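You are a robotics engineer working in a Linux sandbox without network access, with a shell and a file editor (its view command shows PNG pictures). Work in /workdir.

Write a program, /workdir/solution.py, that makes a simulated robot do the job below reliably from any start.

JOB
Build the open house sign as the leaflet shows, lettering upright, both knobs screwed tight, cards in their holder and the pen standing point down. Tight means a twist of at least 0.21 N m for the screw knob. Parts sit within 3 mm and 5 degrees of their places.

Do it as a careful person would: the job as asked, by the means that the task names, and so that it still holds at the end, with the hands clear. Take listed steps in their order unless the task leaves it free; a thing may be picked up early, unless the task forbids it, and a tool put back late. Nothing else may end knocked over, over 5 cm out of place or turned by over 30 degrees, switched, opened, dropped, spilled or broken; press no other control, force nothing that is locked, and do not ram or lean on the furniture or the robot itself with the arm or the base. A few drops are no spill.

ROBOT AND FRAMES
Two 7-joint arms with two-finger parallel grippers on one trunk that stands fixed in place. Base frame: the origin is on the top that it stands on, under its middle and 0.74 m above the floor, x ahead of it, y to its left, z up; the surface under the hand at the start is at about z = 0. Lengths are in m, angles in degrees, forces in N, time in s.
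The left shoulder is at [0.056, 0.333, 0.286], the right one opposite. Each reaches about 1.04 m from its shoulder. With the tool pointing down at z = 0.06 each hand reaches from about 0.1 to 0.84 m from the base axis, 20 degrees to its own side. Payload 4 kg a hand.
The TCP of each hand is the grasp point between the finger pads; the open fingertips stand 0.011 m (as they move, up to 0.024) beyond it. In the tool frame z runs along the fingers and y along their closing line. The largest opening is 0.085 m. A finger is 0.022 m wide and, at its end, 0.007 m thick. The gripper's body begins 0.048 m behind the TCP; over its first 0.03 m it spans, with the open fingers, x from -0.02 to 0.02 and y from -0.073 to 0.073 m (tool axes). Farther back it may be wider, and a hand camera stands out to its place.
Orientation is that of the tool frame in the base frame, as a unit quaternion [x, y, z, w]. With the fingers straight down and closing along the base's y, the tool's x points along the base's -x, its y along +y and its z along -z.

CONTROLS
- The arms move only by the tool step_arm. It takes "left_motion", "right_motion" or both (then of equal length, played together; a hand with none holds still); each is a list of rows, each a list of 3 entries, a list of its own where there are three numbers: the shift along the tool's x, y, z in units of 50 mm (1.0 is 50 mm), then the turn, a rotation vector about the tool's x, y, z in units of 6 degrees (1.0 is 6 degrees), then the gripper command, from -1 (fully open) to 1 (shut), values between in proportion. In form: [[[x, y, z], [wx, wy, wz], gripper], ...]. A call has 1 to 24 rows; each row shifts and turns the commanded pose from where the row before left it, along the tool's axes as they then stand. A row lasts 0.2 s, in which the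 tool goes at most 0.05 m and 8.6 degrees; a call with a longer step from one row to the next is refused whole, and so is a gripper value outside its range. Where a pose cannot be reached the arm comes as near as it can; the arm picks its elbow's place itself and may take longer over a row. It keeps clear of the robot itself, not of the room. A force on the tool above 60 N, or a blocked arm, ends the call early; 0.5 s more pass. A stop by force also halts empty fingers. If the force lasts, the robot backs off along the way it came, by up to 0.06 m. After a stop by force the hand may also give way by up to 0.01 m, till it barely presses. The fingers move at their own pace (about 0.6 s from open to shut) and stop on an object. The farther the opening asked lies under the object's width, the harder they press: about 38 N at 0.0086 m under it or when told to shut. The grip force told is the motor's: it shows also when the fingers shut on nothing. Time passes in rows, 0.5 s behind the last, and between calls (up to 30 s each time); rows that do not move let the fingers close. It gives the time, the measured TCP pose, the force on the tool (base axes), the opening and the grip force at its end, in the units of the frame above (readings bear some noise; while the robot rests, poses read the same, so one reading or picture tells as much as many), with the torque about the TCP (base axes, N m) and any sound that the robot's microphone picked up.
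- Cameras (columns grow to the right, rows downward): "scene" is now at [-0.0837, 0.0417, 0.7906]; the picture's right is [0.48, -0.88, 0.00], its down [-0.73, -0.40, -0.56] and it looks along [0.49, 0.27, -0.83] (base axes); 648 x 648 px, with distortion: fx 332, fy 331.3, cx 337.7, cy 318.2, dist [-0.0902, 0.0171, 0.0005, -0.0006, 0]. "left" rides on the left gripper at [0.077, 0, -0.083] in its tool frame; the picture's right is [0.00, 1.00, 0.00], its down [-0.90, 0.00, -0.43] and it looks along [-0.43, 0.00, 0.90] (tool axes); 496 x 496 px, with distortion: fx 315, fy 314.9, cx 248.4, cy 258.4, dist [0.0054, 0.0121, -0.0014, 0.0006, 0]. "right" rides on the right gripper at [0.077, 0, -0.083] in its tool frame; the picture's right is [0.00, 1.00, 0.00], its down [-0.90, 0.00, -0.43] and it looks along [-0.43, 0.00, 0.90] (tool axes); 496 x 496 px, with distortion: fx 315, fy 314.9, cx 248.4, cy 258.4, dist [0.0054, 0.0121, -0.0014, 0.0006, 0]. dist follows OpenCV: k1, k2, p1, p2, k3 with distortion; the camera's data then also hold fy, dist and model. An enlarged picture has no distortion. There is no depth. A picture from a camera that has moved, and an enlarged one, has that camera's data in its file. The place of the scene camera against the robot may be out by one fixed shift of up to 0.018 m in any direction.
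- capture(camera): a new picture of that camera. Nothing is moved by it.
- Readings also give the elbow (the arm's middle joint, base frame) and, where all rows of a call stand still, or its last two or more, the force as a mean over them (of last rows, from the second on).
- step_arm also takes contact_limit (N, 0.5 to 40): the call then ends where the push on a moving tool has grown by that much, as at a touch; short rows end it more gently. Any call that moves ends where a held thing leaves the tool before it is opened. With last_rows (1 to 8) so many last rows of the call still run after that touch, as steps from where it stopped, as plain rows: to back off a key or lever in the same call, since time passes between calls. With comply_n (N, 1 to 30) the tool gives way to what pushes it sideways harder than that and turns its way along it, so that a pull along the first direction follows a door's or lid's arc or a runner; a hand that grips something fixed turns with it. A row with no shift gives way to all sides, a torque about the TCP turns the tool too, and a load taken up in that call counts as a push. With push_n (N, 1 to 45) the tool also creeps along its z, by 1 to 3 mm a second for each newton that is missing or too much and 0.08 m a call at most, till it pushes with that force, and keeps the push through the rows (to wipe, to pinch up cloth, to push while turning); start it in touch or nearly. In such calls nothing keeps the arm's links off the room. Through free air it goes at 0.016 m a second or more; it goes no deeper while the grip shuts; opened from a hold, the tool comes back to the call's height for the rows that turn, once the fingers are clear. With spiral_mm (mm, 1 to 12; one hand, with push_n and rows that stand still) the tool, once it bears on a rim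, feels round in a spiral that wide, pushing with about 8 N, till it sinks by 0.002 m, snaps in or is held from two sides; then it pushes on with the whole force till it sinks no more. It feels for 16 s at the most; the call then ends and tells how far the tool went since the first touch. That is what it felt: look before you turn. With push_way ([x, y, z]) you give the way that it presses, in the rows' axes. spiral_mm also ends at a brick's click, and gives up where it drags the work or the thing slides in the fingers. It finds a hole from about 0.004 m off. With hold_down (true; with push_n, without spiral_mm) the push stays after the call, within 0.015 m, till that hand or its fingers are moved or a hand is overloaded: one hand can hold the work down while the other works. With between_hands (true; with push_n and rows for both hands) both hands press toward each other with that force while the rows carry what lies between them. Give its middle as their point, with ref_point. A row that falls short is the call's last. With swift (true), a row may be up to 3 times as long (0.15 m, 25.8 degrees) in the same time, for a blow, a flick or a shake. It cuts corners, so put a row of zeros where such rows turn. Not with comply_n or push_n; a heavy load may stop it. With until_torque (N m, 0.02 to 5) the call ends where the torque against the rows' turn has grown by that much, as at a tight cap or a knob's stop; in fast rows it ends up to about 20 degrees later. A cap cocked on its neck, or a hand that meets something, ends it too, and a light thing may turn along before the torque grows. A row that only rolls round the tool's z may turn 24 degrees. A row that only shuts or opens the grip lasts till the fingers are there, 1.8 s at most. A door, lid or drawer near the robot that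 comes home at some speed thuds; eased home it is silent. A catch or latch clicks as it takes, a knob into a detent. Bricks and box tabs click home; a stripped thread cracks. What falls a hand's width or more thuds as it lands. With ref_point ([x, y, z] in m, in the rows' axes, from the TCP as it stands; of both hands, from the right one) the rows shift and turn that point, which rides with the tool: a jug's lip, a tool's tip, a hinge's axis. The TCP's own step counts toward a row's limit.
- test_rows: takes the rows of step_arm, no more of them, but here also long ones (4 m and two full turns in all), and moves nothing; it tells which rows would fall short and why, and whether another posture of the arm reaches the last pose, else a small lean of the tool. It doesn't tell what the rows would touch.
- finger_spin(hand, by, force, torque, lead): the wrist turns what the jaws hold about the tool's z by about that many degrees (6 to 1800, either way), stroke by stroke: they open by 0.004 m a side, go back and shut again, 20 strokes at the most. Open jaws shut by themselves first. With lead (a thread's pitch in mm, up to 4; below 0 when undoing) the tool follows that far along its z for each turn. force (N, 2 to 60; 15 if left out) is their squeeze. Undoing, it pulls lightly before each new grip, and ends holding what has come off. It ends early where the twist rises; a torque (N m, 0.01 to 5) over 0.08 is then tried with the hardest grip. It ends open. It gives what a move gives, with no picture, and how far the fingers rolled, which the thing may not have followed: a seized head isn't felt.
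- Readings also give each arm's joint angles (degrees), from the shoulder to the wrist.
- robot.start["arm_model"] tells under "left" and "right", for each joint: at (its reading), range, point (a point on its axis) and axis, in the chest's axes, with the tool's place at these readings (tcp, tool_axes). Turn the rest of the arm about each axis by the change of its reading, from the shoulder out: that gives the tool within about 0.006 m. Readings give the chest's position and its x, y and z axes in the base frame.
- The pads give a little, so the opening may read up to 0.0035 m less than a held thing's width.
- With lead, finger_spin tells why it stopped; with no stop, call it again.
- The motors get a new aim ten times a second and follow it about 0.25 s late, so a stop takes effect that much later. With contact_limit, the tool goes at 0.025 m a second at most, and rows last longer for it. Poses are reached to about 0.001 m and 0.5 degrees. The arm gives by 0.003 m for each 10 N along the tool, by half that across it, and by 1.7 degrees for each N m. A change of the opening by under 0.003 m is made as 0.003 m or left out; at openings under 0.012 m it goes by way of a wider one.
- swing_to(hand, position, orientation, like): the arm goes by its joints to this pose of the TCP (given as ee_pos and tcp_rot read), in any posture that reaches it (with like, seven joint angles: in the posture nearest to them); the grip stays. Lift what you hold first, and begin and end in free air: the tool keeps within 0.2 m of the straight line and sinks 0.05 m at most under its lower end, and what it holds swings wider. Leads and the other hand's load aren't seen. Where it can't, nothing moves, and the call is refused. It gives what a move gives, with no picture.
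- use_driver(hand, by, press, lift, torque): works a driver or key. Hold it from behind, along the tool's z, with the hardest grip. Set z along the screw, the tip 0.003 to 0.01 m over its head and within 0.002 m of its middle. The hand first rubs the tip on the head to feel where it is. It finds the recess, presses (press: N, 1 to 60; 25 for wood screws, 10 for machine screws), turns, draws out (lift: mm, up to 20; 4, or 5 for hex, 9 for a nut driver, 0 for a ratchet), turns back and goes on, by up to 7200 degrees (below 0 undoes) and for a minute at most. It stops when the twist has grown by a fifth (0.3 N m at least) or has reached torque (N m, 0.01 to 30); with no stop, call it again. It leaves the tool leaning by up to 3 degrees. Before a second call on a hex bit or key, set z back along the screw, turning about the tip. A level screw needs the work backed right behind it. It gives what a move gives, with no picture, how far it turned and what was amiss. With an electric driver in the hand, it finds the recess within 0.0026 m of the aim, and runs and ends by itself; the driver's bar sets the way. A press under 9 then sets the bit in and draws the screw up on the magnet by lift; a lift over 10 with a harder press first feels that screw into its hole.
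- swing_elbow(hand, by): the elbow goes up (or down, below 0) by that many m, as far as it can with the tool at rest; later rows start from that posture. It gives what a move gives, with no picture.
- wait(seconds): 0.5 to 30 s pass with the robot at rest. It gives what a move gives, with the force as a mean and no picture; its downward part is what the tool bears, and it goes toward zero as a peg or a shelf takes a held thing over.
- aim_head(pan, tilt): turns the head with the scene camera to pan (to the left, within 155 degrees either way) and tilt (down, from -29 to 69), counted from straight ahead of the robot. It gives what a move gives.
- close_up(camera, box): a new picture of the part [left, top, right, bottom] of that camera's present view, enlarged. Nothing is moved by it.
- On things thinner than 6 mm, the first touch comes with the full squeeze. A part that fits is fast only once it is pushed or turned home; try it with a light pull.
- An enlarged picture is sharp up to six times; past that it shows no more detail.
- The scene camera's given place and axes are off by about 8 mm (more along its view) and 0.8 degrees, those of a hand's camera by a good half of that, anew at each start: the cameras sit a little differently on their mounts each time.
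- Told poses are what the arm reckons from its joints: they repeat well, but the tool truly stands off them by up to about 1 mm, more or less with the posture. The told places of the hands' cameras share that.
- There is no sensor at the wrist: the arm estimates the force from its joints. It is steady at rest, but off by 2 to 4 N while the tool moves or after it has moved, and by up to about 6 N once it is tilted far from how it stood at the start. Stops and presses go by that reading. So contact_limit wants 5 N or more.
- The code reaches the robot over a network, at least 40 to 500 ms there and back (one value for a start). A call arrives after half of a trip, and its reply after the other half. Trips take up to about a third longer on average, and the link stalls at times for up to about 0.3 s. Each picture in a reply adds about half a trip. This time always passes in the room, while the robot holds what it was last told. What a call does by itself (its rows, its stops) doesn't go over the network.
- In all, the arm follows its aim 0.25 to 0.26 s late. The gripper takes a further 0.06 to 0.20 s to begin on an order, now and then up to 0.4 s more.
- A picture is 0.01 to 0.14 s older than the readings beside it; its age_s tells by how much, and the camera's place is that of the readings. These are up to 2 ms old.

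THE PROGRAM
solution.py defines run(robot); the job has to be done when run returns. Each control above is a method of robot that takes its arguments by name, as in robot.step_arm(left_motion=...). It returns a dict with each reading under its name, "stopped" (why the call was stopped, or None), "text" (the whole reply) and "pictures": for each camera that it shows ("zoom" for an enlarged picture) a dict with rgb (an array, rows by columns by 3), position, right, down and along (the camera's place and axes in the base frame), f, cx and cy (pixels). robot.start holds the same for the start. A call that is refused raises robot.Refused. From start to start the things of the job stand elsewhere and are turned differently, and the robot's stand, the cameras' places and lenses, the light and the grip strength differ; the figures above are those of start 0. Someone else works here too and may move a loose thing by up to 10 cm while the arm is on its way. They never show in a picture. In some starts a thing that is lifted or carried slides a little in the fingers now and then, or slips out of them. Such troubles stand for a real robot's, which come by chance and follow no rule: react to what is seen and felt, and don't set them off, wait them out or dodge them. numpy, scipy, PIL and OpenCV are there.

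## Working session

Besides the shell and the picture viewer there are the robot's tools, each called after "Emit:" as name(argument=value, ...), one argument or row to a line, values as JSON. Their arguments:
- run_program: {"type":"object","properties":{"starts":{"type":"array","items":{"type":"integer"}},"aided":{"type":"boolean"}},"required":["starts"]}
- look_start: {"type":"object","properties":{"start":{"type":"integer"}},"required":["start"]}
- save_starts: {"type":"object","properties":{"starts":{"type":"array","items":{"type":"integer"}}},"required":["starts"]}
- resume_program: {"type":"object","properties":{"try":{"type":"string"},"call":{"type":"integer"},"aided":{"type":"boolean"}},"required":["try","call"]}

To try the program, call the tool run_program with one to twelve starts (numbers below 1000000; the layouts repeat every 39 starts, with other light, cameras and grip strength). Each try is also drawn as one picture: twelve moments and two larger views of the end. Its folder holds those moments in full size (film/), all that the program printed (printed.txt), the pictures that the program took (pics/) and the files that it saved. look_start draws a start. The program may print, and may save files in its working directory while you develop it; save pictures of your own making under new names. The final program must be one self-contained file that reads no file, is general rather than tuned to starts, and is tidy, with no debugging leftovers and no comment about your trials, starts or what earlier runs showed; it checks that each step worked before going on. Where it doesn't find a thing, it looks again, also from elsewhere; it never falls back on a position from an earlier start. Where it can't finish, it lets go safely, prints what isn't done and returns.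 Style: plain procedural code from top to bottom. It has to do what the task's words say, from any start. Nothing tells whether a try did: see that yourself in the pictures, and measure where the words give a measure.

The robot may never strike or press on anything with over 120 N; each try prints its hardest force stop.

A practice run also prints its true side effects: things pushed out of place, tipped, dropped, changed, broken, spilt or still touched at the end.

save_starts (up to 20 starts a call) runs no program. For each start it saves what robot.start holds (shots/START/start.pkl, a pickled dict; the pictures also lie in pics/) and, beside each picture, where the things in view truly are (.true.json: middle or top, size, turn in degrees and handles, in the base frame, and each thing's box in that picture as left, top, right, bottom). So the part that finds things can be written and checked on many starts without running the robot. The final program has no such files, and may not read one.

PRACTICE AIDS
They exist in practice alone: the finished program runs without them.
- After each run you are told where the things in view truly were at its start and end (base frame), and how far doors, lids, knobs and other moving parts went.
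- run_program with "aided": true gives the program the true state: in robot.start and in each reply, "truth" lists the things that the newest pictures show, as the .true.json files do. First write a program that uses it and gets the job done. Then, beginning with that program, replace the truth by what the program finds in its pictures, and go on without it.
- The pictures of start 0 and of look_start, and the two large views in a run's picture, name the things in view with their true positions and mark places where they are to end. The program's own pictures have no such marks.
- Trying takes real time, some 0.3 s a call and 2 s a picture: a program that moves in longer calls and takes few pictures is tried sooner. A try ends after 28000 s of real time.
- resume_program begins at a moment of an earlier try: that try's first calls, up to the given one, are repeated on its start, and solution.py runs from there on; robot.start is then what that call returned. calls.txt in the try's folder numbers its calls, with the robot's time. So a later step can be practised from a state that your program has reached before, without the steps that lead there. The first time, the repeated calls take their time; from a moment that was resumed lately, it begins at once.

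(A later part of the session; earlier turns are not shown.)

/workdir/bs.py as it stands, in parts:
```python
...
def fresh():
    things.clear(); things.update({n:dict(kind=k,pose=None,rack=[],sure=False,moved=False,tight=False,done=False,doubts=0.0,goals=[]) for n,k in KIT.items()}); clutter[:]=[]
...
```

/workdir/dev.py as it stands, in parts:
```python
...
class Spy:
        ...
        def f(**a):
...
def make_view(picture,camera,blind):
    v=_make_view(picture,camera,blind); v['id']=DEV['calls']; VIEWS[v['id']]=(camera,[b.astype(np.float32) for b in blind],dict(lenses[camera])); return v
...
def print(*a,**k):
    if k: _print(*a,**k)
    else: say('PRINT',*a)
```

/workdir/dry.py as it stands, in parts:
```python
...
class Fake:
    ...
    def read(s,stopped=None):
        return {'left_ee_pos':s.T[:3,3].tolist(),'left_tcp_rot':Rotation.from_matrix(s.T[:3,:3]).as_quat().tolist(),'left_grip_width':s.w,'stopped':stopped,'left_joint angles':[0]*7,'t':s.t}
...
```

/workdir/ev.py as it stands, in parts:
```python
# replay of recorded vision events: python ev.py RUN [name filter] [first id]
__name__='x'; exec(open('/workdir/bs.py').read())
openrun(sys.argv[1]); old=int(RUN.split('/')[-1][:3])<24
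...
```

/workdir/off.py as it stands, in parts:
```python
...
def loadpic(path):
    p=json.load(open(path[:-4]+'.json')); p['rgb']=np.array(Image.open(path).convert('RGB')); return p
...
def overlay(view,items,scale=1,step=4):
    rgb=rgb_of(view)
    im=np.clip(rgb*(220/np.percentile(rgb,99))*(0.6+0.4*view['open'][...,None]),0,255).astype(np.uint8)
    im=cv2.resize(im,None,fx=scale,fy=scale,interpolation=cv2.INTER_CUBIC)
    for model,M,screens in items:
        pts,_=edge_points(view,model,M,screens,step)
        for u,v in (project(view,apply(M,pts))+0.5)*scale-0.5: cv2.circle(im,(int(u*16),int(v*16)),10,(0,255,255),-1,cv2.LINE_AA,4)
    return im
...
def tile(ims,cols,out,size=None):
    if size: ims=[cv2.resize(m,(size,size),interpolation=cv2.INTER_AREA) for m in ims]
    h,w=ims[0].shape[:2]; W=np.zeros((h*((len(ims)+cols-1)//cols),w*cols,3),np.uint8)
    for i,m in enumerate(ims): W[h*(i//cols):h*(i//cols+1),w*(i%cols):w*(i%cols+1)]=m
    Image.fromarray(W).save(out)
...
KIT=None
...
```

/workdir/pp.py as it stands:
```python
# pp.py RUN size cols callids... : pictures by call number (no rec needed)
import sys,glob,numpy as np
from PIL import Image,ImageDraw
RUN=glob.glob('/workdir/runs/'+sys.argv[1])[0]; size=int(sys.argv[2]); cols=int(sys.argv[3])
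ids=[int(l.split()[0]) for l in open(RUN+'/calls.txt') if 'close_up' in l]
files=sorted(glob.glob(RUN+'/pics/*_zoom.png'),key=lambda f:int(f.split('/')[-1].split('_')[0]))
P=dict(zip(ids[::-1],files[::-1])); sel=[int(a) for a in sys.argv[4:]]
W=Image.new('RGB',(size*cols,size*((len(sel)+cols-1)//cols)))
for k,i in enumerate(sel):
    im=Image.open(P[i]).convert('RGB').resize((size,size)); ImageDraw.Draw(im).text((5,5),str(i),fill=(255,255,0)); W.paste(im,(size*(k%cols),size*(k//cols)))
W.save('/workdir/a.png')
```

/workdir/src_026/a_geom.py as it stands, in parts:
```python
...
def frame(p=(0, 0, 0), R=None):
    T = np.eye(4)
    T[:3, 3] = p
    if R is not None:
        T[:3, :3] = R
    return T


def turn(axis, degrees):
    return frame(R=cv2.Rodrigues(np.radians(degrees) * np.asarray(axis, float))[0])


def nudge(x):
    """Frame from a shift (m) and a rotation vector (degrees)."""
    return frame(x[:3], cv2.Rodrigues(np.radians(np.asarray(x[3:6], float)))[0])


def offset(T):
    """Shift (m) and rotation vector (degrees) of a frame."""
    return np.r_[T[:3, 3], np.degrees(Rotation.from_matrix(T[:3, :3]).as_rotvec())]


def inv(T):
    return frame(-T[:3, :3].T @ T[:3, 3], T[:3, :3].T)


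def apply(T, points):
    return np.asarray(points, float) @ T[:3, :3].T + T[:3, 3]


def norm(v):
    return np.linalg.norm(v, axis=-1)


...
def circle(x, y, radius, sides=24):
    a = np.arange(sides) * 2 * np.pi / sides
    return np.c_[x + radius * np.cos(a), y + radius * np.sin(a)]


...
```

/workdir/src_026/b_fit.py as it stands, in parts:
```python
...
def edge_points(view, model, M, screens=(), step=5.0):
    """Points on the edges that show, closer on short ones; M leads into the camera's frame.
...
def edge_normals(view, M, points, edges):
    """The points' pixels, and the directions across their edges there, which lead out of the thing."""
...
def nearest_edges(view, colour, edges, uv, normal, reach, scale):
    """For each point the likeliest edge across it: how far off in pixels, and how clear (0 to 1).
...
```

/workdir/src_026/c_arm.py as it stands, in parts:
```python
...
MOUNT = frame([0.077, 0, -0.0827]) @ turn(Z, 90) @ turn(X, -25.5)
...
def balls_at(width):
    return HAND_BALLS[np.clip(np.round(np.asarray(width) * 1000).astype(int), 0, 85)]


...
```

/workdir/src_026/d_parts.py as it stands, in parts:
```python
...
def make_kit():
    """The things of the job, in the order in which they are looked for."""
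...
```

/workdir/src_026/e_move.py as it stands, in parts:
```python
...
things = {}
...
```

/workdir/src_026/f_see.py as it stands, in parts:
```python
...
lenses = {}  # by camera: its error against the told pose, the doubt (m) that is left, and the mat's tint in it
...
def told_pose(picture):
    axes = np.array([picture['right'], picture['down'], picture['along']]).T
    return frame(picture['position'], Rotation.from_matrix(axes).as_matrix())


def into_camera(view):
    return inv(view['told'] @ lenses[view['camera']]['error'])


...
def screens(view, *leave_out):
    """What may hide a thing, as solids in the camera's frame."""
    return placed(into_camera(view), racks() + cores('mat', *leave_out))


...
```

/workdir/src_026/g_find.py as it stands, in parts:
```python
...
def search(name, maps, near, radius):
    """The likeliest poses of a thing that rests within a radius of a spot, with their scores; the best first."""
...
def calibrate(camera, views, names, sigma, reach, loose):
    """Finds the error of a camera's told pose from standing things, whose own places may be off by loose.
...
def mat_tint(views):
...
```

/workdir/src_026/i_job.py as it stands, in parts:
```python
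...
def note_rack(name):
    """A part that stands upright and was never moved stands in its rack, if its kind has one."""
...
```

View /workdir/a.png

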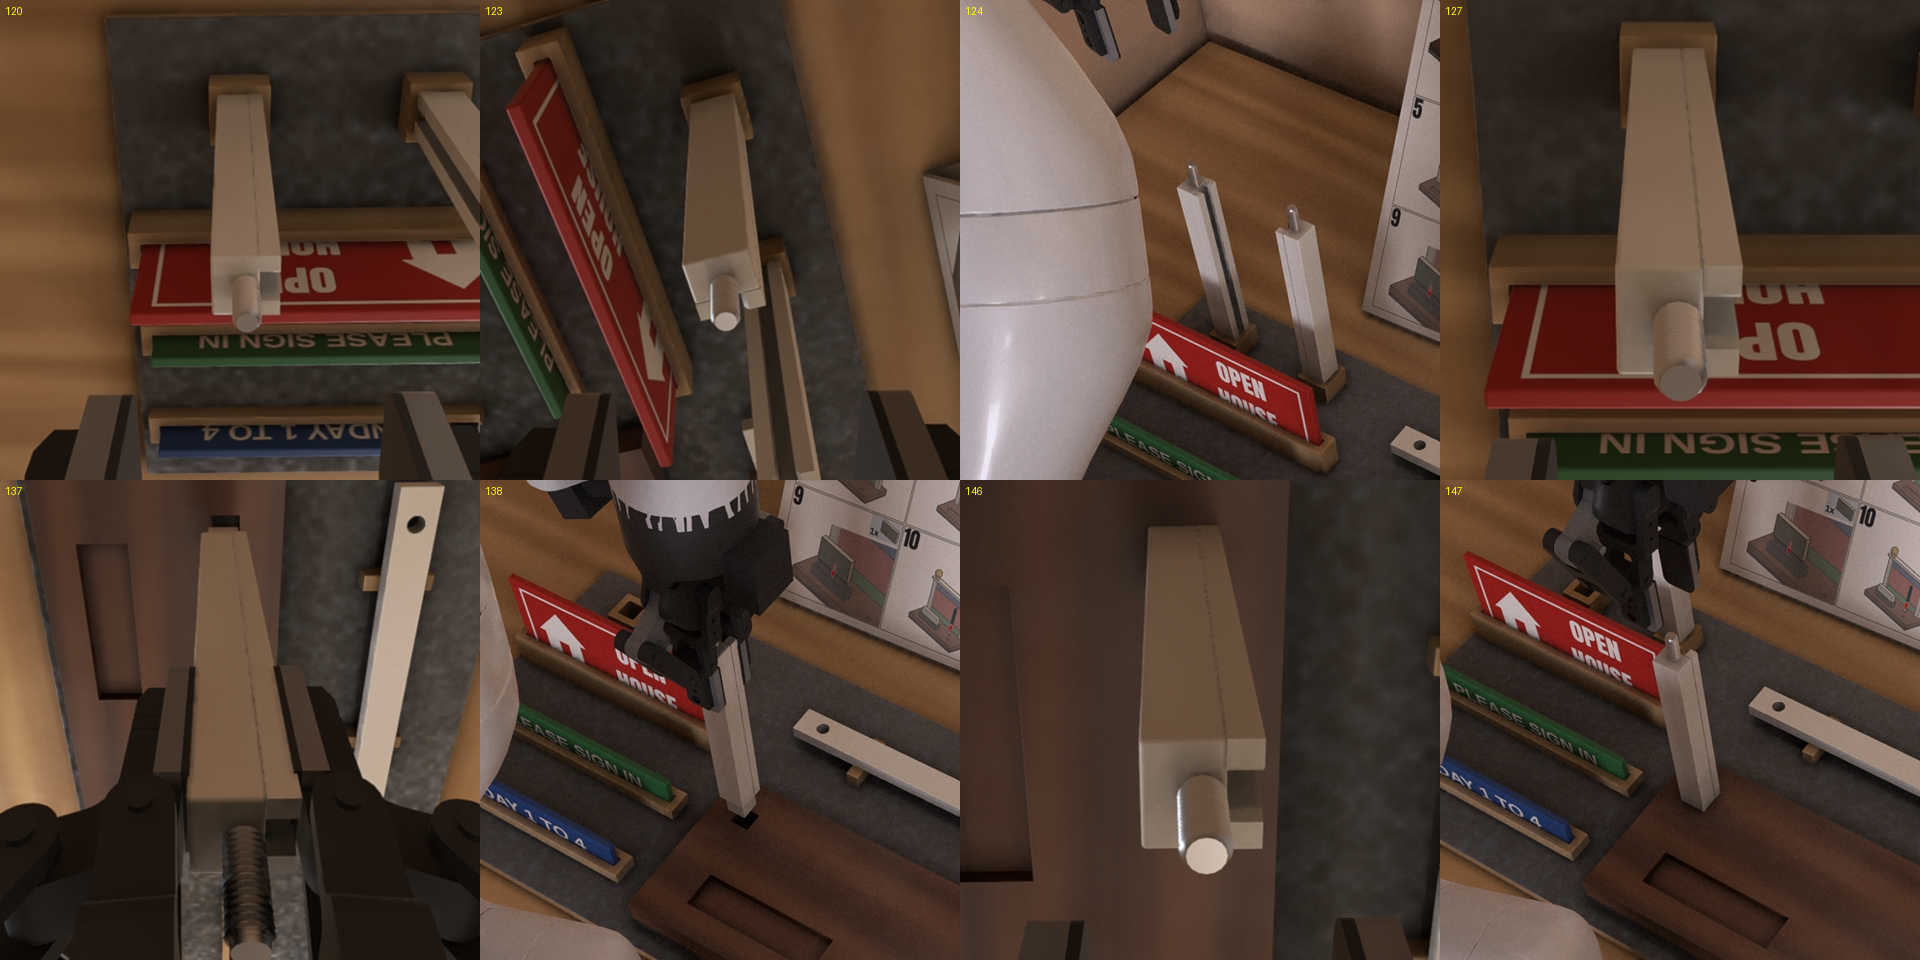

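```bash
cd /workdir && grep -E "calibrate|spot " runs/026_start106/log.txt | cut -c1-200 | head -30; ./lg 026_start106 280 345 | cut -c1-200; cat bs.py
```

```text
 15  42.6 spot mat (0.3065 0.3432 0.0040 y92.1 t0.0) 0.5s
 15  42.6 calibrate 0.59 left [ 1.6  0.8  1.7  0.2  0.4 -0.2] 
 15  42.6 spot base (0.2438 0.3396 0.0210 y90.5 t0.0) 0.4s
 15  42.6 calibrate 0.89 left [ 2.4  1.4  2.9  0.2  0.4 -0.1] (0.2438 0.3397 0.0210 y90.4 t0.0)
 22  50.5 calibrate 0.85 scene [ 10.1   1.9 -12.7  -0.3  -0.1   0.1] (0.2438 0.3397 0.0210 y90.4 t0.0)
 22  50.5 spot leaflet (0.5905 0.2570 0.1334 y88.9 t31.0) 0.7s
 22  50.5 spot red panel (0.3380 0.6093 0.0510 y90.4 t0.0) err[-2.  14.3  0. ] T[y-90 t0] 0.4s
 22  50.5 spot green strip (0.2726 0.5977 0.0230 y90.6 t0.0) err[-2.4  2.7  0. ] T[y-90 t0] 1.2s
 22  50.5 spot blue strip (0.2047 0.5934 0.0230 y90.1 t0.0) err[-5.3 -1.6  0. ] T[y-90 t0] 1.2s
 22  50.5 spot pen (0.3758 0.1061 0.0720 y100.6 t0.0) err[0.8 1.1 0. ] T[y-90 t0] 0.8s
 22  50.5 spot rail (0.3791 0.3415 0.0250 y90.3 t0.0) err[-0.9  1.5  0. ] T[y-90 t0] 1.6s
 22  50.5 spot first post (0.4021 0.5507 0.1010 y88.2 t0.0) err[-2.9  0.7 -0. ] T[y90 t0] 2.3s
 22  50.5 spot second post (0.4024 0.6396 0.1010 y103.2 t0.0) err[-2.6 -0.4 -0. ] T[y-90 t0] 2.2s
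 22  50.5 spot first knob (0.2387 0.1319 0.0267 y60.0 t0.0) err[ 3.7 -2.1  3.6] T[y-177 t90] 0.2s
 22  50.5 spot second knob (0.4944 0.2132 0.0186 y120.0 t0.0) err[-3.6  8.2  3.6] T[y14 t90] 0.1s
 22  50.5 spot holder (0.0338 0.1086 0.0140 y-157.9 t0.0) err[-0.2 -1.4 -0. ] T[y21 t0] 1.3s
 22  50.5 spot cards (0.4339 0.0809 0.0335 y-105.0 t0.0) err[ 0.9  0.9 -0.5] T[y-105 t0] 0.8s
 32  89.9 calibrate 0.61 left [3.3 0.3 3.7 0.1 0.4 0.1] (0.2444 0.3402 0.0210 y90.4 t0.0) err[-0.6  0.2  0. ] T[y-90 t0]
 32  89.9 calibrate 0.63 left [3.5 0.3 3.5 0.1 0.4 0.1] (0.2444 0.3402 0.0210 y90.4 t0.0) err[-0.6  0.2  0. ] T[y-90 t0]
 32  89.9 calibrate 0.83 scene [  9.9  -2.  -12.5  -0.5  -0.1   0.1] (0.2444 0.3402 0.0210 y90.3 t0.0) err[-0.6  0.2  0. ] T[y-90 t0]
 32  89.9 calibrate 0.83 scene [  9.9  -2.6 -12.8  -0.6  -0.1   0.1] (0.2444 0.3401 0.0210 y90.3 t0.0) err[-0.6  0.1  0. ] T[y-90 t0]
239 484.7 spot second post (0.4031 0.6415 0.1010 y-89.8 t0.0) err[-1.9  1.5 -0. ] T[y-90 t0] 0.8s
287 567.9 fit green strip pic 282 n 21 sh 0.65 p 0.79 (0.2740 0.5976 0.0230 y90.3 t0.0) err[-1. 2.6 0. ] T[y-90 t0] 
287 567.9 plan green strip cost 8.5 tool (0.274 0.604 0.050 lean 9 cam -90) grasp [ 0. 6. 42.] w6 to [0.279, 0.341, 0.034] t0 0.1s
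292 583.3 fit green strip pic 292 n 1 sh 0.37 p 0.37 (0.2734 0.5976 0.0230 y90.6 t0.0) err[-1.6 2.6 0. ] T[y-90 t0] 
295 585.1 fit green strip pic 294 n 21 sh 0.82 p 0.94 (0.2783 0.5956 0.0230 y90.4 t0.0) err[3.3 0.6 0. ] T[y-90 t0] 
295 585.1 plan green strip cost 3.7 tool (0.278 0.602 0.050 lean 9 cam -90) grasp [ 0. 6. 42.] w6 to [0.279, 0.341, 0.034] t0 0.1s
299 593.4 grip 0.000 -> 0.0060 32.5
306 601.7 fit green strip pic 305 n 1 sh 0.48 p 0.74 (0.2779 0.3449 0.2311 y89.7 t1.0) err[-0.1 4.9 0.1] T[y-90 t1] amiss 0.30
306 601.7 load moved [-0.6 0.2 -0.7 0.1 0.8 0.2] host shift [ 0.1 0.2 0.1 0. 0. -0.3] w 0.006
312 615.3 fit green strip pic 311 n 1 sh 0.53 p 0.60 (0.2784 0.3405 0.1797 y90.3 t0.2) err[-0.6 0.5 -0.3] T[y-89 t1] 
312 615.3 load moved [-0.1 0.2 0.6 0. -0.1 0.1] host shift [0. 0. 0. 0. 0. 0.] w 0.006
313 615.3 stop: step_arm contact F [0.9, 2.5, 1.2] w 0.006
317 629.9 fit green strip pic 316 n 1 sh 0.54 p 0.63 (0.2793 0.3372 0.0477 y90.5 t0.5) err[-0.7 -2.8 -1.3] T[y-90 t0] 
317 629.9 load moved [ 3.5 -0.3 1.4 -0.1 0.3 -0.3] host shift [0. 0. 0. 0. 0. 0.] w 0.006
317 629.9 lowered short 0.6 feel [0. 0. 0.] off [ 0.65 -3.91] (0.280 0.346 0.076 lean 8 cam -89) F [0.8, 2.5, 0.9]
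318 636.3 grip 0.015 -> 0.0147 0.1
322 640.8 fit green strip pic 321 n 1 sh 0.55 p 0.73 (0.2791 0.3406 0.0490 y90.5 t0.4) err[-0.9 -0.4 -0. ] T[y-90 t0] 
322 640.8 NOT IN PLACE green strip [ 2.8 -4.1 24.6 1.5 -178.4 -1. ]
322 640.8 TROUBLE in plan_move : there is no way to grip the green strip
322 640.8 TROUBLE in plan_drag : there is no way to grip the green strip
323 648.1 PRINT there is no way to grip the green strip; trying again
332 663.6 fit green strip pic 328 n 1 sh 0.44 p 0.78 (0.2793 0.3406 0.0489 y90.2 t0.7) err[-0.7 -0.4 -0.1] T[y-90 t0] 
332 663.6 NOT IN PLACE green strip [ -2.3 4.8 30. -1.1 180. -0. ]
332 663.6 TROUBLE in plan_move : there is no way to grip the green strip
332 663.6 TROUBLE in plan_drag : there is no way to grip the green strip
333 677.9 PRINT Stopped: there is no way to grip the green strip. Not in place: green strip, red panel, blue strip, rail, first knob, second knob, holder, cards, pen.
# survey benchmark: python bs.py [runs]
exec(open('/workdir/off.py').read())
TRUE={'first post':'grooved post','second post':'grooved post','green strip':'green sign strip','red panel':'red sign panel','blue strip':'blue sign strip','rail':'cap rail','first knob':'screw knob','second knob':'screw knob','holder':'card holder','cards':'business card pack','pen':'guest pen','base':'sign base','leaflet':'sign leaflet'}
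def err(name,pose,truth):
    k=things[name]['kind']; m=apply(pose,k['middle']+([0,0,0.001] if 'post' in name else 0)); c=[t for t in truth if t['name']==TRUE.get(name)]
    if not c: return None
    t=min(c,key=lambda t:norm(m-t['centre'])); return (m-t['centre'])*1e3,angle(pose[:3,2],Z)-t['tilt'],t
def truth0():
    T={}
    for r in REC:
        if r['what']=='bring': break
        for t in r['truth']:
            if not any(u['name']==t['name'] and norm(np.array(u['centre'])-t['centre'])<0.02 for u in T.values()): T[len(T)]=t
    return list(T.values())
def fresh():
    things.clear(); things.update({n:dict(kind=k,pose=None,rack=[],sure=False,moved=False,tight=False,done=False,doubts=0.0,goals=[]) for n,k in KIT.items()}); clutter[:]=[]
def replay_survey(quiet=False):
    ids=sorted(VIEWS); fresh(); T=truth0()
    far=[view_at(i) for i in ids[:3]]; near=[view_at(i) for i in ids[3:6]]; head=[view_at(i) for i in ids[6:8]]
    globals()['look_around']=lambda n:far
    calibrate_hand_camera()
    def report(tag):
        out=[]
        for n in list(things)[1:]:
            
            e=things[n]['pose'] is not None and err(n,things[n]['pose'],T)
            out.append('%s %s'%(n.replace('first ','').replace('second ','')[:4],'NONE' if e is False else '?' if e is None else '%.1f'%norm(e[0])+('/%.0f'%e[1])*int(abs(e[1])>9)))
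        if not quiet: print(RUN[-11:],tag,' '.join(out),flush=True)
    for name in list(things)[2:]:
        spot(name,far,things['mat']['pose'][:3,3],0.5); note_rack(name)
    report('')
    return far,near,head,T,report
if __name__=='__main__':
    for d in sys.argv[1:] or [d[5:] for d in sorted(glob.glob('runs/02[13]_*'))]:
        openrun(d); replay_survey()
```

```bash
cd /workdir && grep close_up runs/026_start106/calls.txt | head -12 | cut -c1-120; python pp.py 026_start106 496 4 26 29 32 282 292 294 321 322
```

```text
9 29.3 s close_up
12 35.9 s close_up
15 42.9 s close_up
19 50.8 s close_up
20 51.3 s close_up
21 51.8 s close_up
22 52.3 s close_up
25 74.7 s close_up
28 81.7 s close_up
32 90.2 s close_up
36 101.1 s close_up
40 107.8 s close_upTraceback (most recent call last):
  File "/workdir/pp.py", line 10, in <module>
    im=Image.open(P[i]).convert('RGB').resize((size,size)); ImageDraw.Draw(im).text((5,5),str(i),fill=(255,255,0)); W.paste(im,(size*(k%cols),size*(k//cols)))
                  ~^^^
KeyError: 26
```

View /workdir/a.png

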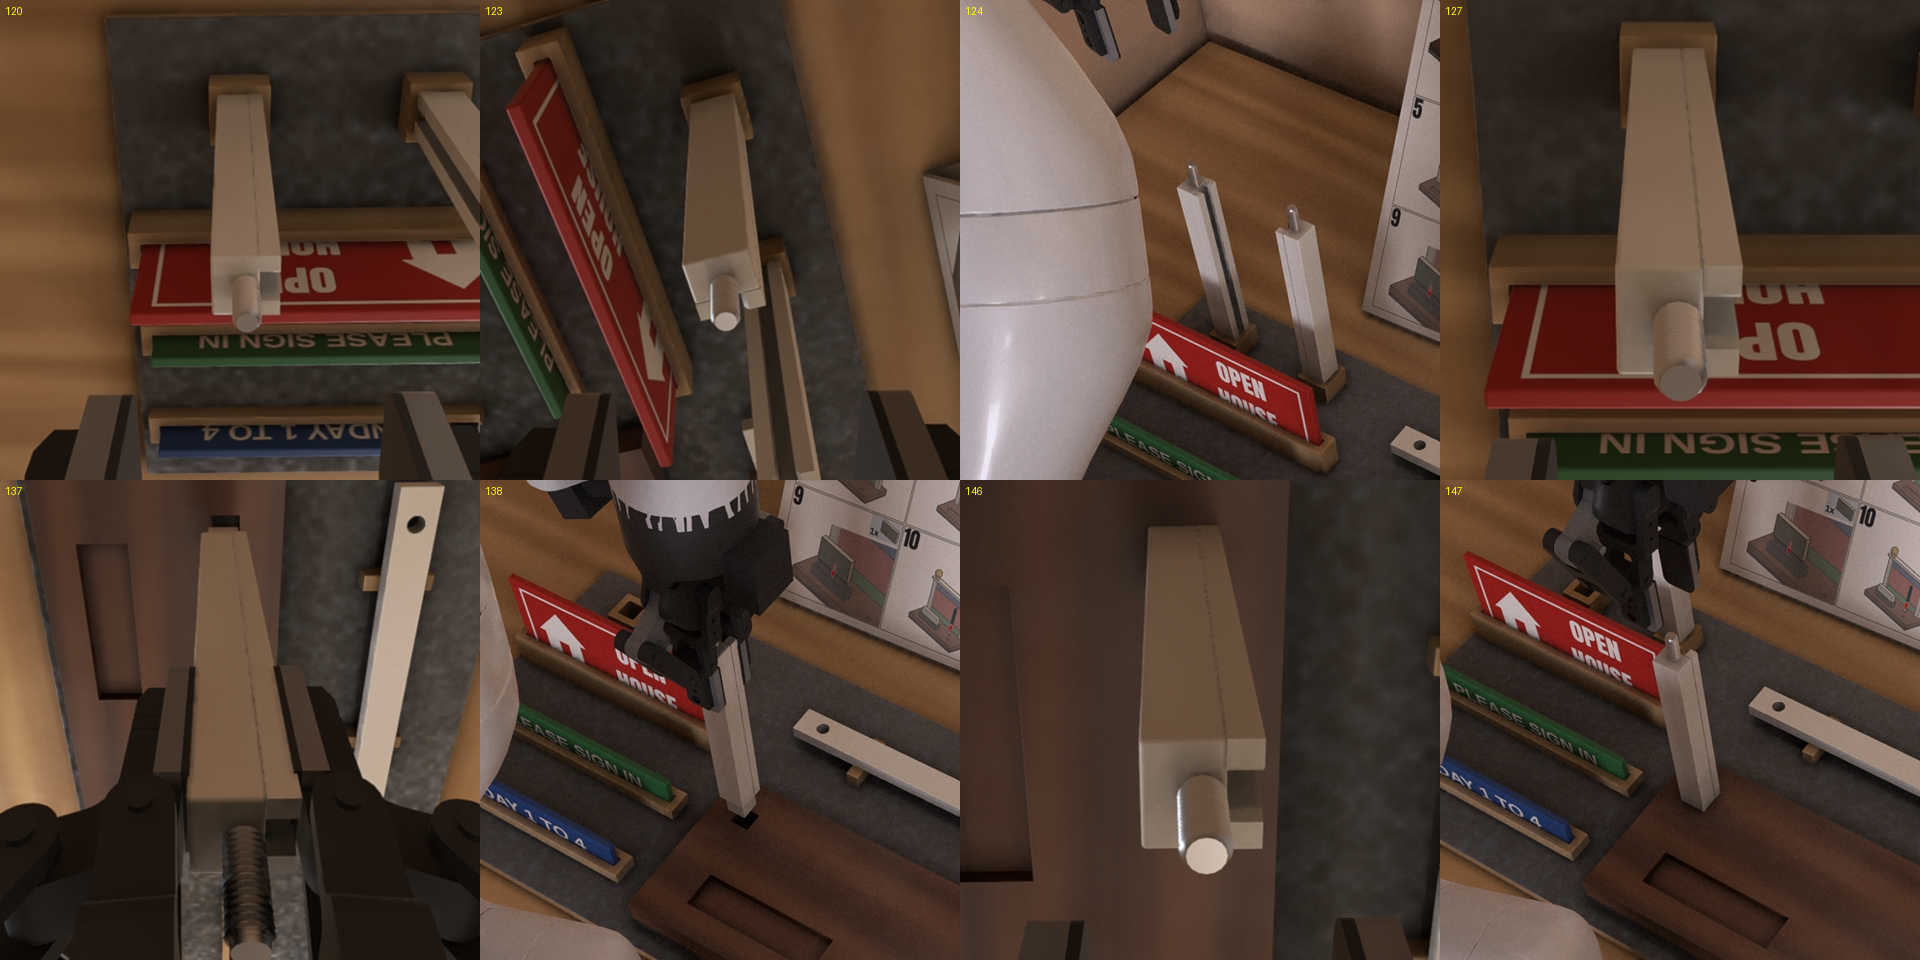

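```bash
cd /workdir && cat > o26.py <<'EOF'
# helpers for runs without rec.pkl
__name__='x'; exec(open('/workdir/bs.py').read())
import re
def open26(d):
    global RUN,PICS,KIT,LOG
    RUN=glob.glob('/workdir/runs/'+d)[0]; LOG=open(RUN+'/log.txt').read().splitlines()
    ids=[int(l.split()[0]) for l in open(RUN+'/calls.txt') if 'close_up' in l]
    files=sorted(glob.glob(RUN+'/pics/*_zoom.png'),key=lambda f:int(f.split('/')[-1].split('_')[0]))
    PICS=dict(zip(ids[::-1],files[::-1])); KIT=KIT or make_kit(); fresh()
    for t in things.values(): t.update(homes=[],drags=0,grasp=[])
    for l in LOG:
        m=re.search(r'calibrate \S+ (left|scene) \[(.*?)\]',l)
        if m: lenses[m[1]]=dict(error=nudge(np.array(m[2].split(),float)*[1e-3,1e-3,1e-3,1,1,1]),doubt=0.002,tint=None)
        m=re.search(r'spot (\D+) \((\S+) (\S+) (\S+) y(\S+) t(\S+)\)',l)
        if m and int(l.split()[0])<30: setpose(m[1],*map(float,m.groups()[1:5])); 
        m=re.search(r'calibrate .*\((\S+) (\S+) (\S+) y(\S+) t',l)
        if m: setpose('base',*map(float,m.groups()))
    things['leaflet']['pose']=None
    ids=sorted(PICS); 
    lenses['left']['tint']=mat_tint([v26(i) for i in ids[:3]]); lenses['scene']['tint']=mat_tint([v26(ids[3])])
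    for n in things: note_rack(n)
def setpose(name,x,y,z,yaw):
    things[name]['pose']=frame([x,y,z])@turn(Z,yaw-90)@frame(-things[name]['kind']['middle']-([0,0,0.001] if 'post' in name else 0))
def v26(i,width=0.085):
    p=loadpic(PICS[i]); cam='left' if len(p['rgb'])==496 else 'scene'; blind=[]
    if cam=='left':
        balls=balls_at(width).astype(float); y,z=balls[:,1].copy(),balls[:,2].copy(); balls[:,:3]=apply(told_pose(p)@inv(MOUNT),balls[:,:3])
        blind=[balls[(s*y>=0)&(z>-0.085)] for s in(-1,1)]
    v=make_view(p,cam,blind); v['id']=i; return v
def marks(view,name,pose=None,scale=1,step=5):
    "overlay with found (green) / not found (red) edge points"
    t=things[name]; M=into_camera(view)@(t['pose'] if pose is None else pose)
    im=overlay(view,[],scale); pts,E=edge_points(view,t['kind'],M,screens(view,name),step)
    if len(pts)<4: return im
    uv,nm=edge_normals(view,M,pts,E); sc=view['f']/np.median(apply(M,pts)[:,2])
    off,clear=nearest_edges(view,t['kind']['colour'],E,uv,nm,2.5,sc); near=np.exp(-0.5*(off/max(1.2,0.0003*sc))**2)
    for (u,v),c,n in zip((uv+0.5)*scale-0.5,clear,near):
        cv2.circle(im,(int(u*16),int(v*16)),24,(0,255,0) if c*n>.5 else (255,0,0) if c<.5 else (0,160,255),-1,cv2.LINE_AA,4)
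    cv2.putText(im,'%d f%.3f c%.2f n%.2f'%(view['id'],view['faint'],clear.mean(),near.mean()),(5,25),0,0.7,(255,255,0),2)
    return im
EOF
cat > t8.py <<'EOF'
exec(open('/workdir/o26.py').read())
open26('026_start106'); print(lenses)
ims=[marks(v26(i),'base') for i in (25,28,32)]
setpose('green strip',0.275,0.595,0.023,90)
ims+=[marks(v26(i,w),'green strip') for i,w in ((282,.085),(292,.019),(294,.019))]
setpose('green strip',0.2795,0.3406,0.049,90.3)
setpose('first post',0.2795,0.242,0.109,90);setpose('second post',0.2795,0.438,0.109,-90)
ims+=[marks(v26(i,w),'green strip') for i,w in ((321,.015),(322,.019))]
tile(ims,4,'a.png',496)
EOF
python t8.py
```

```text
{'left': {'error': array([[ 1.   , -0.002,  0.007,  0.004],
       [ 0.002,  1.   , -0.002,  0.   ],
       [-0.007,  0.002,  1.   ,  0.004],
       [ 0.   ,  0.   ,  0.   ,  1.   ]]), 'doubt': 0.002, 'tint': array([ 0.115, -0.084,  4.31 ], dtype=float32)}, 'scene': {'error': array([[ 1.   , -0.002, -0.002,  0.01 ],
       [ 0.002,  1.   ,  0.01 , -0.003],
       [ 0.002, -0.01 ,  1.   , -0.013],
       [ 0.   ,  0.   ,  0.   ,  1.   ]]), 'doubt': 0.002, 'tint': array([ 0.124, -0.086,  4.419], dtype=float32)}}
```

View /workdir/a.png

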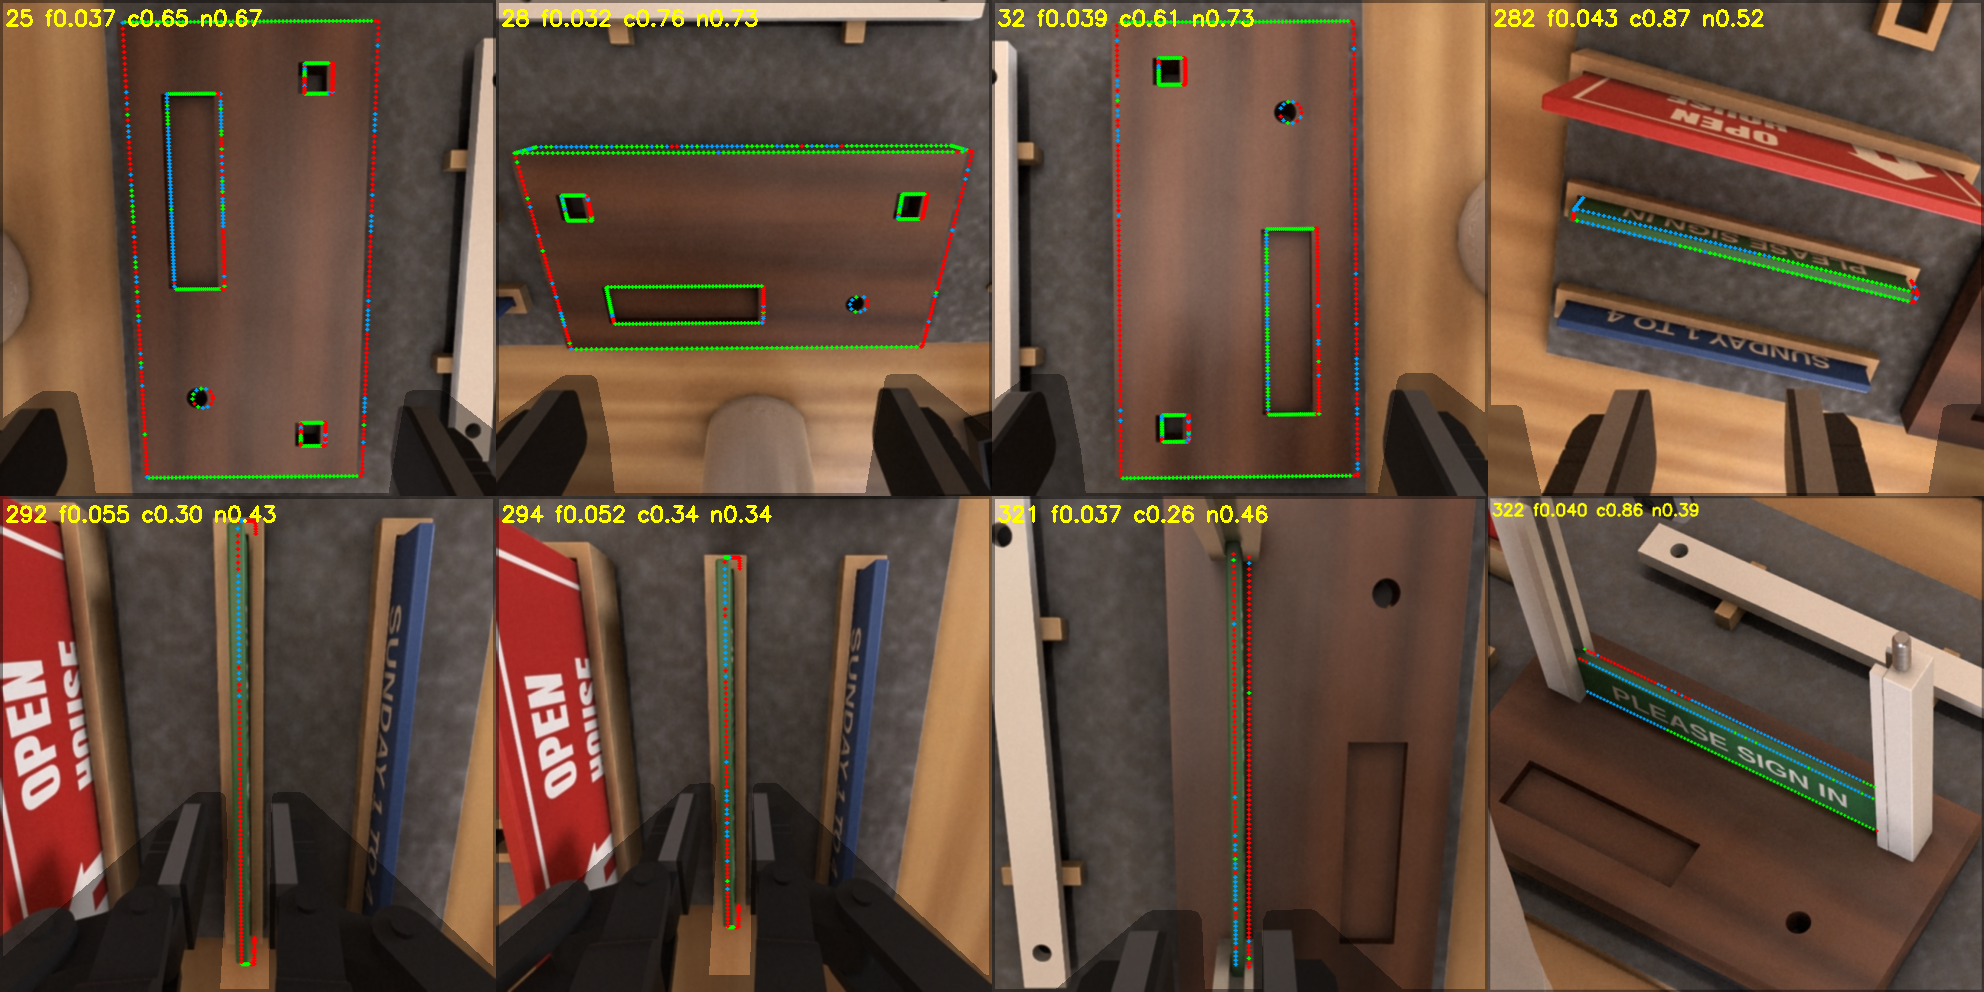

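```bash
cd /workdir && cat > t9.py <<'EOF'
exec(open('/workdir/o26.py').read())
def mm(T): return (offset(T)*[1e3,1e3,1e3,1,1,1]).round(1)
for d in sys.argv[1:]:
    open26(d); ids=sorted(PICS); far=[v26(i) for i in ids[:3]]; near=[v26(i) for i in ids[7:10]]
    ls=[l for l in LOG if 'calibrate' in l and 'left' in l]
    m=re.search(r'\[(.*?)\] \((\S+) (\S+) (\S+) y(\S+) t',ls[1]); E0=nudge(np.array(m[1].split(),float)*[1e-3,1e-3,1e-3,1,1,1])
    out=d+' was '+ls[3].split('calibrate ')[1].split('(')[0]
    for seq in ([(0.003,0.004)],[(0.005,0.009),(0.003,0.004)]):
        lenses['left']['error']=E0; setpose('base',*map(float,m.groups()[1:])); t0=time.time()
        for s,r in seq: calibrate('left',near+far,['base'],s,r,0.003)
        sh=calibrate('left', near + far, ['mat', 'base'], 0.002, 0.001, 0.002)
        out+=' | %.2f %s'%(sh,mm(lenses['left']['error']))
    print(out,'%.1fs'%(time.time()-t0),flush=True)
EOF
cat bs.sh; ls runs | grep 026 | xargs -n6 -P2 python t9.py
```

```text
#!/bin/sh
# runs a benchmark script on two cores: bs.sh script.py runs...
s=$1; shift
[ $# = 0 ] && set -- $(ls runs | grep -E '^02[13]_')
printf '%s\n' "$@" | OMP_NUM_THREADS=1 OPENBLAS_NUM_THREADS=1 xargs -P2 -n1 python $s
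026_start103 was 0.92 left [ 1.4 -0.9  0.7 -0.3 -0.   0.1]  | 0.92 [ 1.4 -0.9  0.7 -0.3 -0.   0.1] | 0.92 [ 1.4 -1.   0.7 -0.3 -0.   0.1] 0.7s
026_start80 was 0.82 left [ 2.9 -1.3  0.9 -0.1 -0.2 -0.2]  | 0.82 [ 2.9 -1.3  0.9 -0.1 -0.2 -0.2] | 0.82 [ 2.9 -1.4  0.9 -0.2 -0.2 -0.2] 0.7s
026_start105 was 0.92 left [ 0.6 -2.4 -1.4  0.2  0.2 -0.1]  | 0.82 [ 1.  -2.5 -1.3  0.2  0.2 -0.2] | 0.92 [ 0.8 -2.4 -1.4  0.2  0.2 -0.2] 0.7s
026_start85 was 0.92 left [-2.2 -4.1  0.4 -0.   0.7 -0.1]  | 0.79 [-2.  -4.2  0.5 -0.   0.7 -0.1] | 0.79 [-2.1 -4.3  0.5 -0.   0.7 -0.1] 0.7s
026_start106 was 0.63 left [3.5 0.3 3.5 0.1 0.4 0.1]  | 0.57 [3.9 0.2 3.7 0.1 0.4 0.1] | 0.81 [8.2 0.2 3.7 0.1 0.  0.3] 0.7s
026_start90 was 0.91 left [-3.5 -3.2  3.8 -0.7 -0.2  0.7]  | 0.82 [-3.5 -3.3  3.9 -0.8 -0.2  0.8] | 0.83 [-3.4 -3.4  3.9 -0.8 -0.2  0.7] 0.7s
026_start93 was 0.92 left [ 0.  -1.6  0.5 -0.3 -0.4 -0.3]  | 0.92 [-0.1 -1.6  0.6 -0.3 -0.4 -0.3] | 0.92 [ 0.2 -1.6  0.5 -0.3 -0.4 -0.3] 0.7s
026_start111 was 0.89 left [ 4.  -1.2  9.1  0.8  0.2 -0.6]  | 0.75 [ 4.4 -1.4  9.1  0.7  0.1 -0.7] | 0.75 [ 4.4 -1.4  9.1  0.7  0.1 -0.7] 0.7s
026_start78 was 0.91 left [-1.2  4.3 15.7  0.1 -0.3  0.5]  | 0.91 [-1.3  4.3 15.7  0.1 -0.3  0.5] | 0.91 [-1.2  4.3 15.7  0.1 -0.4  0.5] 0.7s
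026_start94 was 0.92 left [ 2.3  1.8 -5.2 -0.2 -0.3 -0.4]  | 0.92 [ 2.2  1.7 -5.2 -0.2 -0.3 -0.4] | 0.92 [ 2.5  1.8 -5.2 -0.2 -0.3 -0.4] 0.7s
026_start79 was 0.89 left [ 1.6  0.1 -2.4 -0.2 -0.1 -0.5]  | 0.89 [ 1.5  0.1 -2.5 -0.2 -0.  -0.5] | 0.89 [ 1.9  0.2 -2.5 -0.2 -0.1 -0.6] 0.7s
026_start98 was 0.91 left [-0.7  1.7 -2.8  0.5 -0.1 -0.2]  | 0.81 [-0.5  1.4 -2.8  0.4 -0.1 -0.2] | 0.91 [-0.6  1.7 -2.8  0.5 -0.1 -0.2] 0.7s
```

```bash
cd /workdir && cat > t9.py <<'EOF'
exec(open('/workdir/o26.py').read())
def mm(T): return (offset(T)*[1e3,1e3,1e3,1,1,1]).round(1)
for d in sys.argv[1:]:
    open26(d); ids=sorted(PICS); far=[v26(i) for i in ids[:3]]; near=[v26(i) for i in ids[7:10]]
    for s,r in [(0.005,0.009),(0.003,0.004),(0.003,0.003)]: calibrate('left',near+far,['base'],s,r,0.003)
    E0=lenses['left']['error']; B0=things['base']['pose']; out=d[4:]+' %s'%mm(E0)
    for seq in ([(0.005,0.009),(0.003,0.004)],[(0.006,0.016),(0.005,0.008),(0.003,0.004)]):
        out+=' |'
        for dl in ([12,0,0],[-12,0,0],[0,12,0],[0,-12,0],[0,0,15],[0,0,-15],[8,8,8],[-8,8,-8]):
            dl=np.array(dl)*1e-3
            lenses['left']['error']=E0@nudge([*dl,np.degrees(dl[1]/0.55),-np.degrees(dl[0]/0.55),0]); things['base']['pose']=B0
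            for s,r in seq: sh=calibrate('left',near+far,['base'],s,r,0.003)
            out+=' %.1f/%.0f'%(norm(mm(inv(E0)@lenses['left']['error'])[:3]),sh*100)
    print(out,flush=True)
EOF
ls runs | grep 026 | OMP_NUM_THREADS=1 xargs -n6 -P2 python t9.py
```

```text
start103 [ 1.5 -1.   0.9 -0.3 -0.   0. ] | 0.7/92 0.5/92 0.1/92 0.1/92 0.0/92 0.0/92 0.4/92 0.3/92 | 0.2/92 0.1/92 0.0/92 0.0/92 0.0/92 0.0/92 0.1/92 0.1/92
start80 [ 3.  -1.5  0.9 -0.2 -0.2 -0.2] | 3.5/74 3.1/74 0.5/80 5.2/60 0.1/79 0.0/79 2.1/77 1.1/79 | 0.4/78 0.3/79 0.1/79 0.0/79 0.0/79 0.0/79 0.4/79 0.3/79
start105 [ 0.7 -2.5 -1.3  0.2  0.2 -0.2] | 0.8/92 0.7/90 0.1/92 0.1/91 0.0/91 0.0/91 0.6/92 0.4/91 | 0.2/92 0.2/91 0.0/91 0.0/91 0.0/91 0.0/91 0.2/92 0.1/91
start85 [-2.3 -4.3  0.5 -0.   0.8 -0. ] | 0.7/91 0.5/91 0.1/91 0.4/91 0.0/91 0.0/91 0.4/91 0.3/91 | 0.1/91 0.1/91 0.0/91 0.0/91 0.0/91 0.0/91 0.1/91 0.1/91
start106 [8.  0.2 3.7 0.1 0.1 0.4] | 0.5/92 0.5/92 0.0/92 0.0/92 0.0/92 0.0/92 0.4/92 0.3/92 | 0.1/92 0.1/92 0.0/92 0.0/92 0.0/92 0.0/92 0.1/92 0.0/92
start90 [-3.3 -3.4  3.9 -0.8 -0.2  0.7] | 0.6/90 0.7/90 0.0/90 0.1/90 0.0/90 0.0/90 0.4/90 0.4/90 | 0.1/90 0.1/90 0.0/90 0.0/90 0.0/90 0.0/90 0.1/90 0.1/90
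start111 [ 4.5 -1.3  9.1  0.8  0.1 -0.7] | 0.4/89 0.5/89 0.1/89 0.0/89 0.0/89 0.0/89 0.3/89 0.2/89 | 0.1/89 0.1/89 0.0/89 0.0/89 0.0/89 0.0/89 0.1/89 0.0/89
start93 [ 0.5 -1.6  0.6 -0.3 -0.5 -0.4] | 0.6/91 0.4/92 0.1/91 0.0/91 0.0/91 0.0/91 0.4/91 0.2/92 | 0.1/91 0.1/92 0.0/91 0.0/91 0.0/91 0.0/91 0.1/91 0.0/91
start78 [-1.2  4.2 15.8  0.1 -0.3  0.5] | 0.6/89 0.4/90 0.1/90 4.8/63 0.0/90 0.0/90 0.4/90 0.3/90 | 0.1/90 0.1/90 0.0/90 0.0/90 0.0/90 0.0/90 0.1/90 0.0/90
start94 [ 2.8  1.7 -5.1 -0.2 -0.3 -0.4] | 0.6/92 0.5/91 0.0/92 0.2/92 0.0/92 0.0/92 0.4/92 0.3/91 | 0.1/92 0.1/92 0.0/92 0.0/92 0.0/92 0.0/92 0.1/92 0.0/92
start79 [ 2.1  0.1 -2.4 -0.2 -0.1 -0.6] | 0.6/88 0.5/88 0.1/88 0.1/88 0.0/88 0.0/88 0.5/88 0.3/88 | 0.1/88 0.1/88 0.0/88 0.0/88 0.0/88 0.0/88 0.1/88 0.0/88
start98 [-0.2  1.7 -2.7  0.5 -0.2 -0.3] | 0.6/90 0.4/90 0.1/90 0.3/90 0.0/90 0.0/90 0.4/90 0.3/90 | 0.1/90 0.1/90 0.0/90 0.0/90 0.0/90 0.0/90 0.1/90 0.0/90
```

```bash
cd /workdir && python - <<'EOF'
import glob,re,numpy as np
for d in sorted(glob.glob('runs/026*')):
    L=open(d+'/log.txt').read().splitlines(); ys={}; name=None; first=False
    for l in L:
        if '=== bring' in l: name=l.split('bring ')[1]
        if 'grip 0.000' in l: first=True
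        if 'load moved' in l and first:
            first=False; v=np.array(re.search(r'\[(.*?)\]',l)[1].split(),float); ys.setdefault(name.split()[-1],[]).append(v[1])
    print(d[9:],' '.join('%s %s'%(k,np.array(v)) for k,v in ys.items() if k in('post','strip','panel','rail','pen')))
EOF
```

```text
start103 post [-0.1 -0. ] strip [-0.2 -0.2] panel [-0.1] rail [-0.1] pen [0.1]
start105 post [0.4 0.3] strip [0.3 0.2] panel [0.3] rail [0.3] pen [0.2]
start106 post [-0.2 -0. ] strip [0.2]
start111 post [-0.4 -0.3] strip [-0.2 -0.3] panel [-0.2] rail [-0.2] pen [-0.2]
start78 post [-0.2 -0.1] strip [-0.3 -0.4] panel [-0.3] rail [-0.2] pen [0.1]
start79 post [-0. -0.] strip [-0.2 -0.2] panel [-0.1] rail [-0.1]
start80 post [ 0.  -0.3] strip [-0.1  0. ] panel [-0.] rail [-0.1] pen [0.1]
start85 post [0.1 0. ] strip [-0.1 -0.2] panel [-0.] rail [0.] pen [-0.5  0.1  0.1]
start90 post [0.5 0.6] strip [0.2 0.2]
start93 post [0.  0.2] strip [ 0. -0.] panel [-0.] rail [0.] pen [0.1]
start94 post [-0.4 -0.4] strip [-0.5 -0.4] panel [-0.4] rail [-0.2] pen [-0.3]
start98 post [ 0.  -0.1] strip [-0.2 -0.2] panel [-0.1] rail [-0.] pen [0.1]
```

```bash
cd /workdir && cat src/a_geom.py | sed -n 1,161p | grep -n -A22 "def hidden" ; cat ed.py
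```

```text
141:def hidden(eye, points, solids, margin=0.0):
142-    """Which points lie behind one of the solids, seen from the eye."""
143-    out = np.zeros(len(points), bool)
144-    for S, half in solids:
145-        near, far = crossings(eye, points - eye, S, half + margin)
146-        out |= (near < far) & (near < 1) & (near > 0)
147-    return out
148-
149-
150-def buried(points, solids):
151-    """Which points lie within one of the solids."""
152-    return np.any([(np.abs((points - S[:3, 3]) @ S[:3, :3]) < half).all(-1) for S, half in solids], 0)
153-
154-
155-def heights(spots, solids):
156-    """How high the solids, or else the table, reach over spots (x, y)."""
157-    z = np.zeros(len(spots))
158-    for S, half in solids:
159-        bottom, top = crossings(np.c_[spots, 0 * z], Z, S, half)
160-        z = np.maximum(z, top * (bottom < top))
161-    return z
def sub(f,a,b,n=1):
    p='/workdir/src/'+f+'.py' if '/' not in f and '.' not in f else f
    s=open(p).read()
    assert s.count(a)>=1,('missing',f,a[:60])
    assert n!=1 or s.count(a)==1,('ambiguous',f,a[:60])
    open(p,'w').write(s.replace(a,b))
def fn(f,name,new):
    import re
    p='/workdir/src/'+f+'.py'; s=open(p).read()
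    m=re.search(r'^def '+name+r'\(.*?(?=^\S|\Z)',s[s.index('def '+name+'('):],re.S|re.M) 
    i=s.index('\ndef '+name+'(')+1
    m=re.search(r'\n\n\n(?=\S)|\n\Z',s[i:])
    open(p,'w').write(s[:i]+new.strip('\n')+s[i+m.start():])
```

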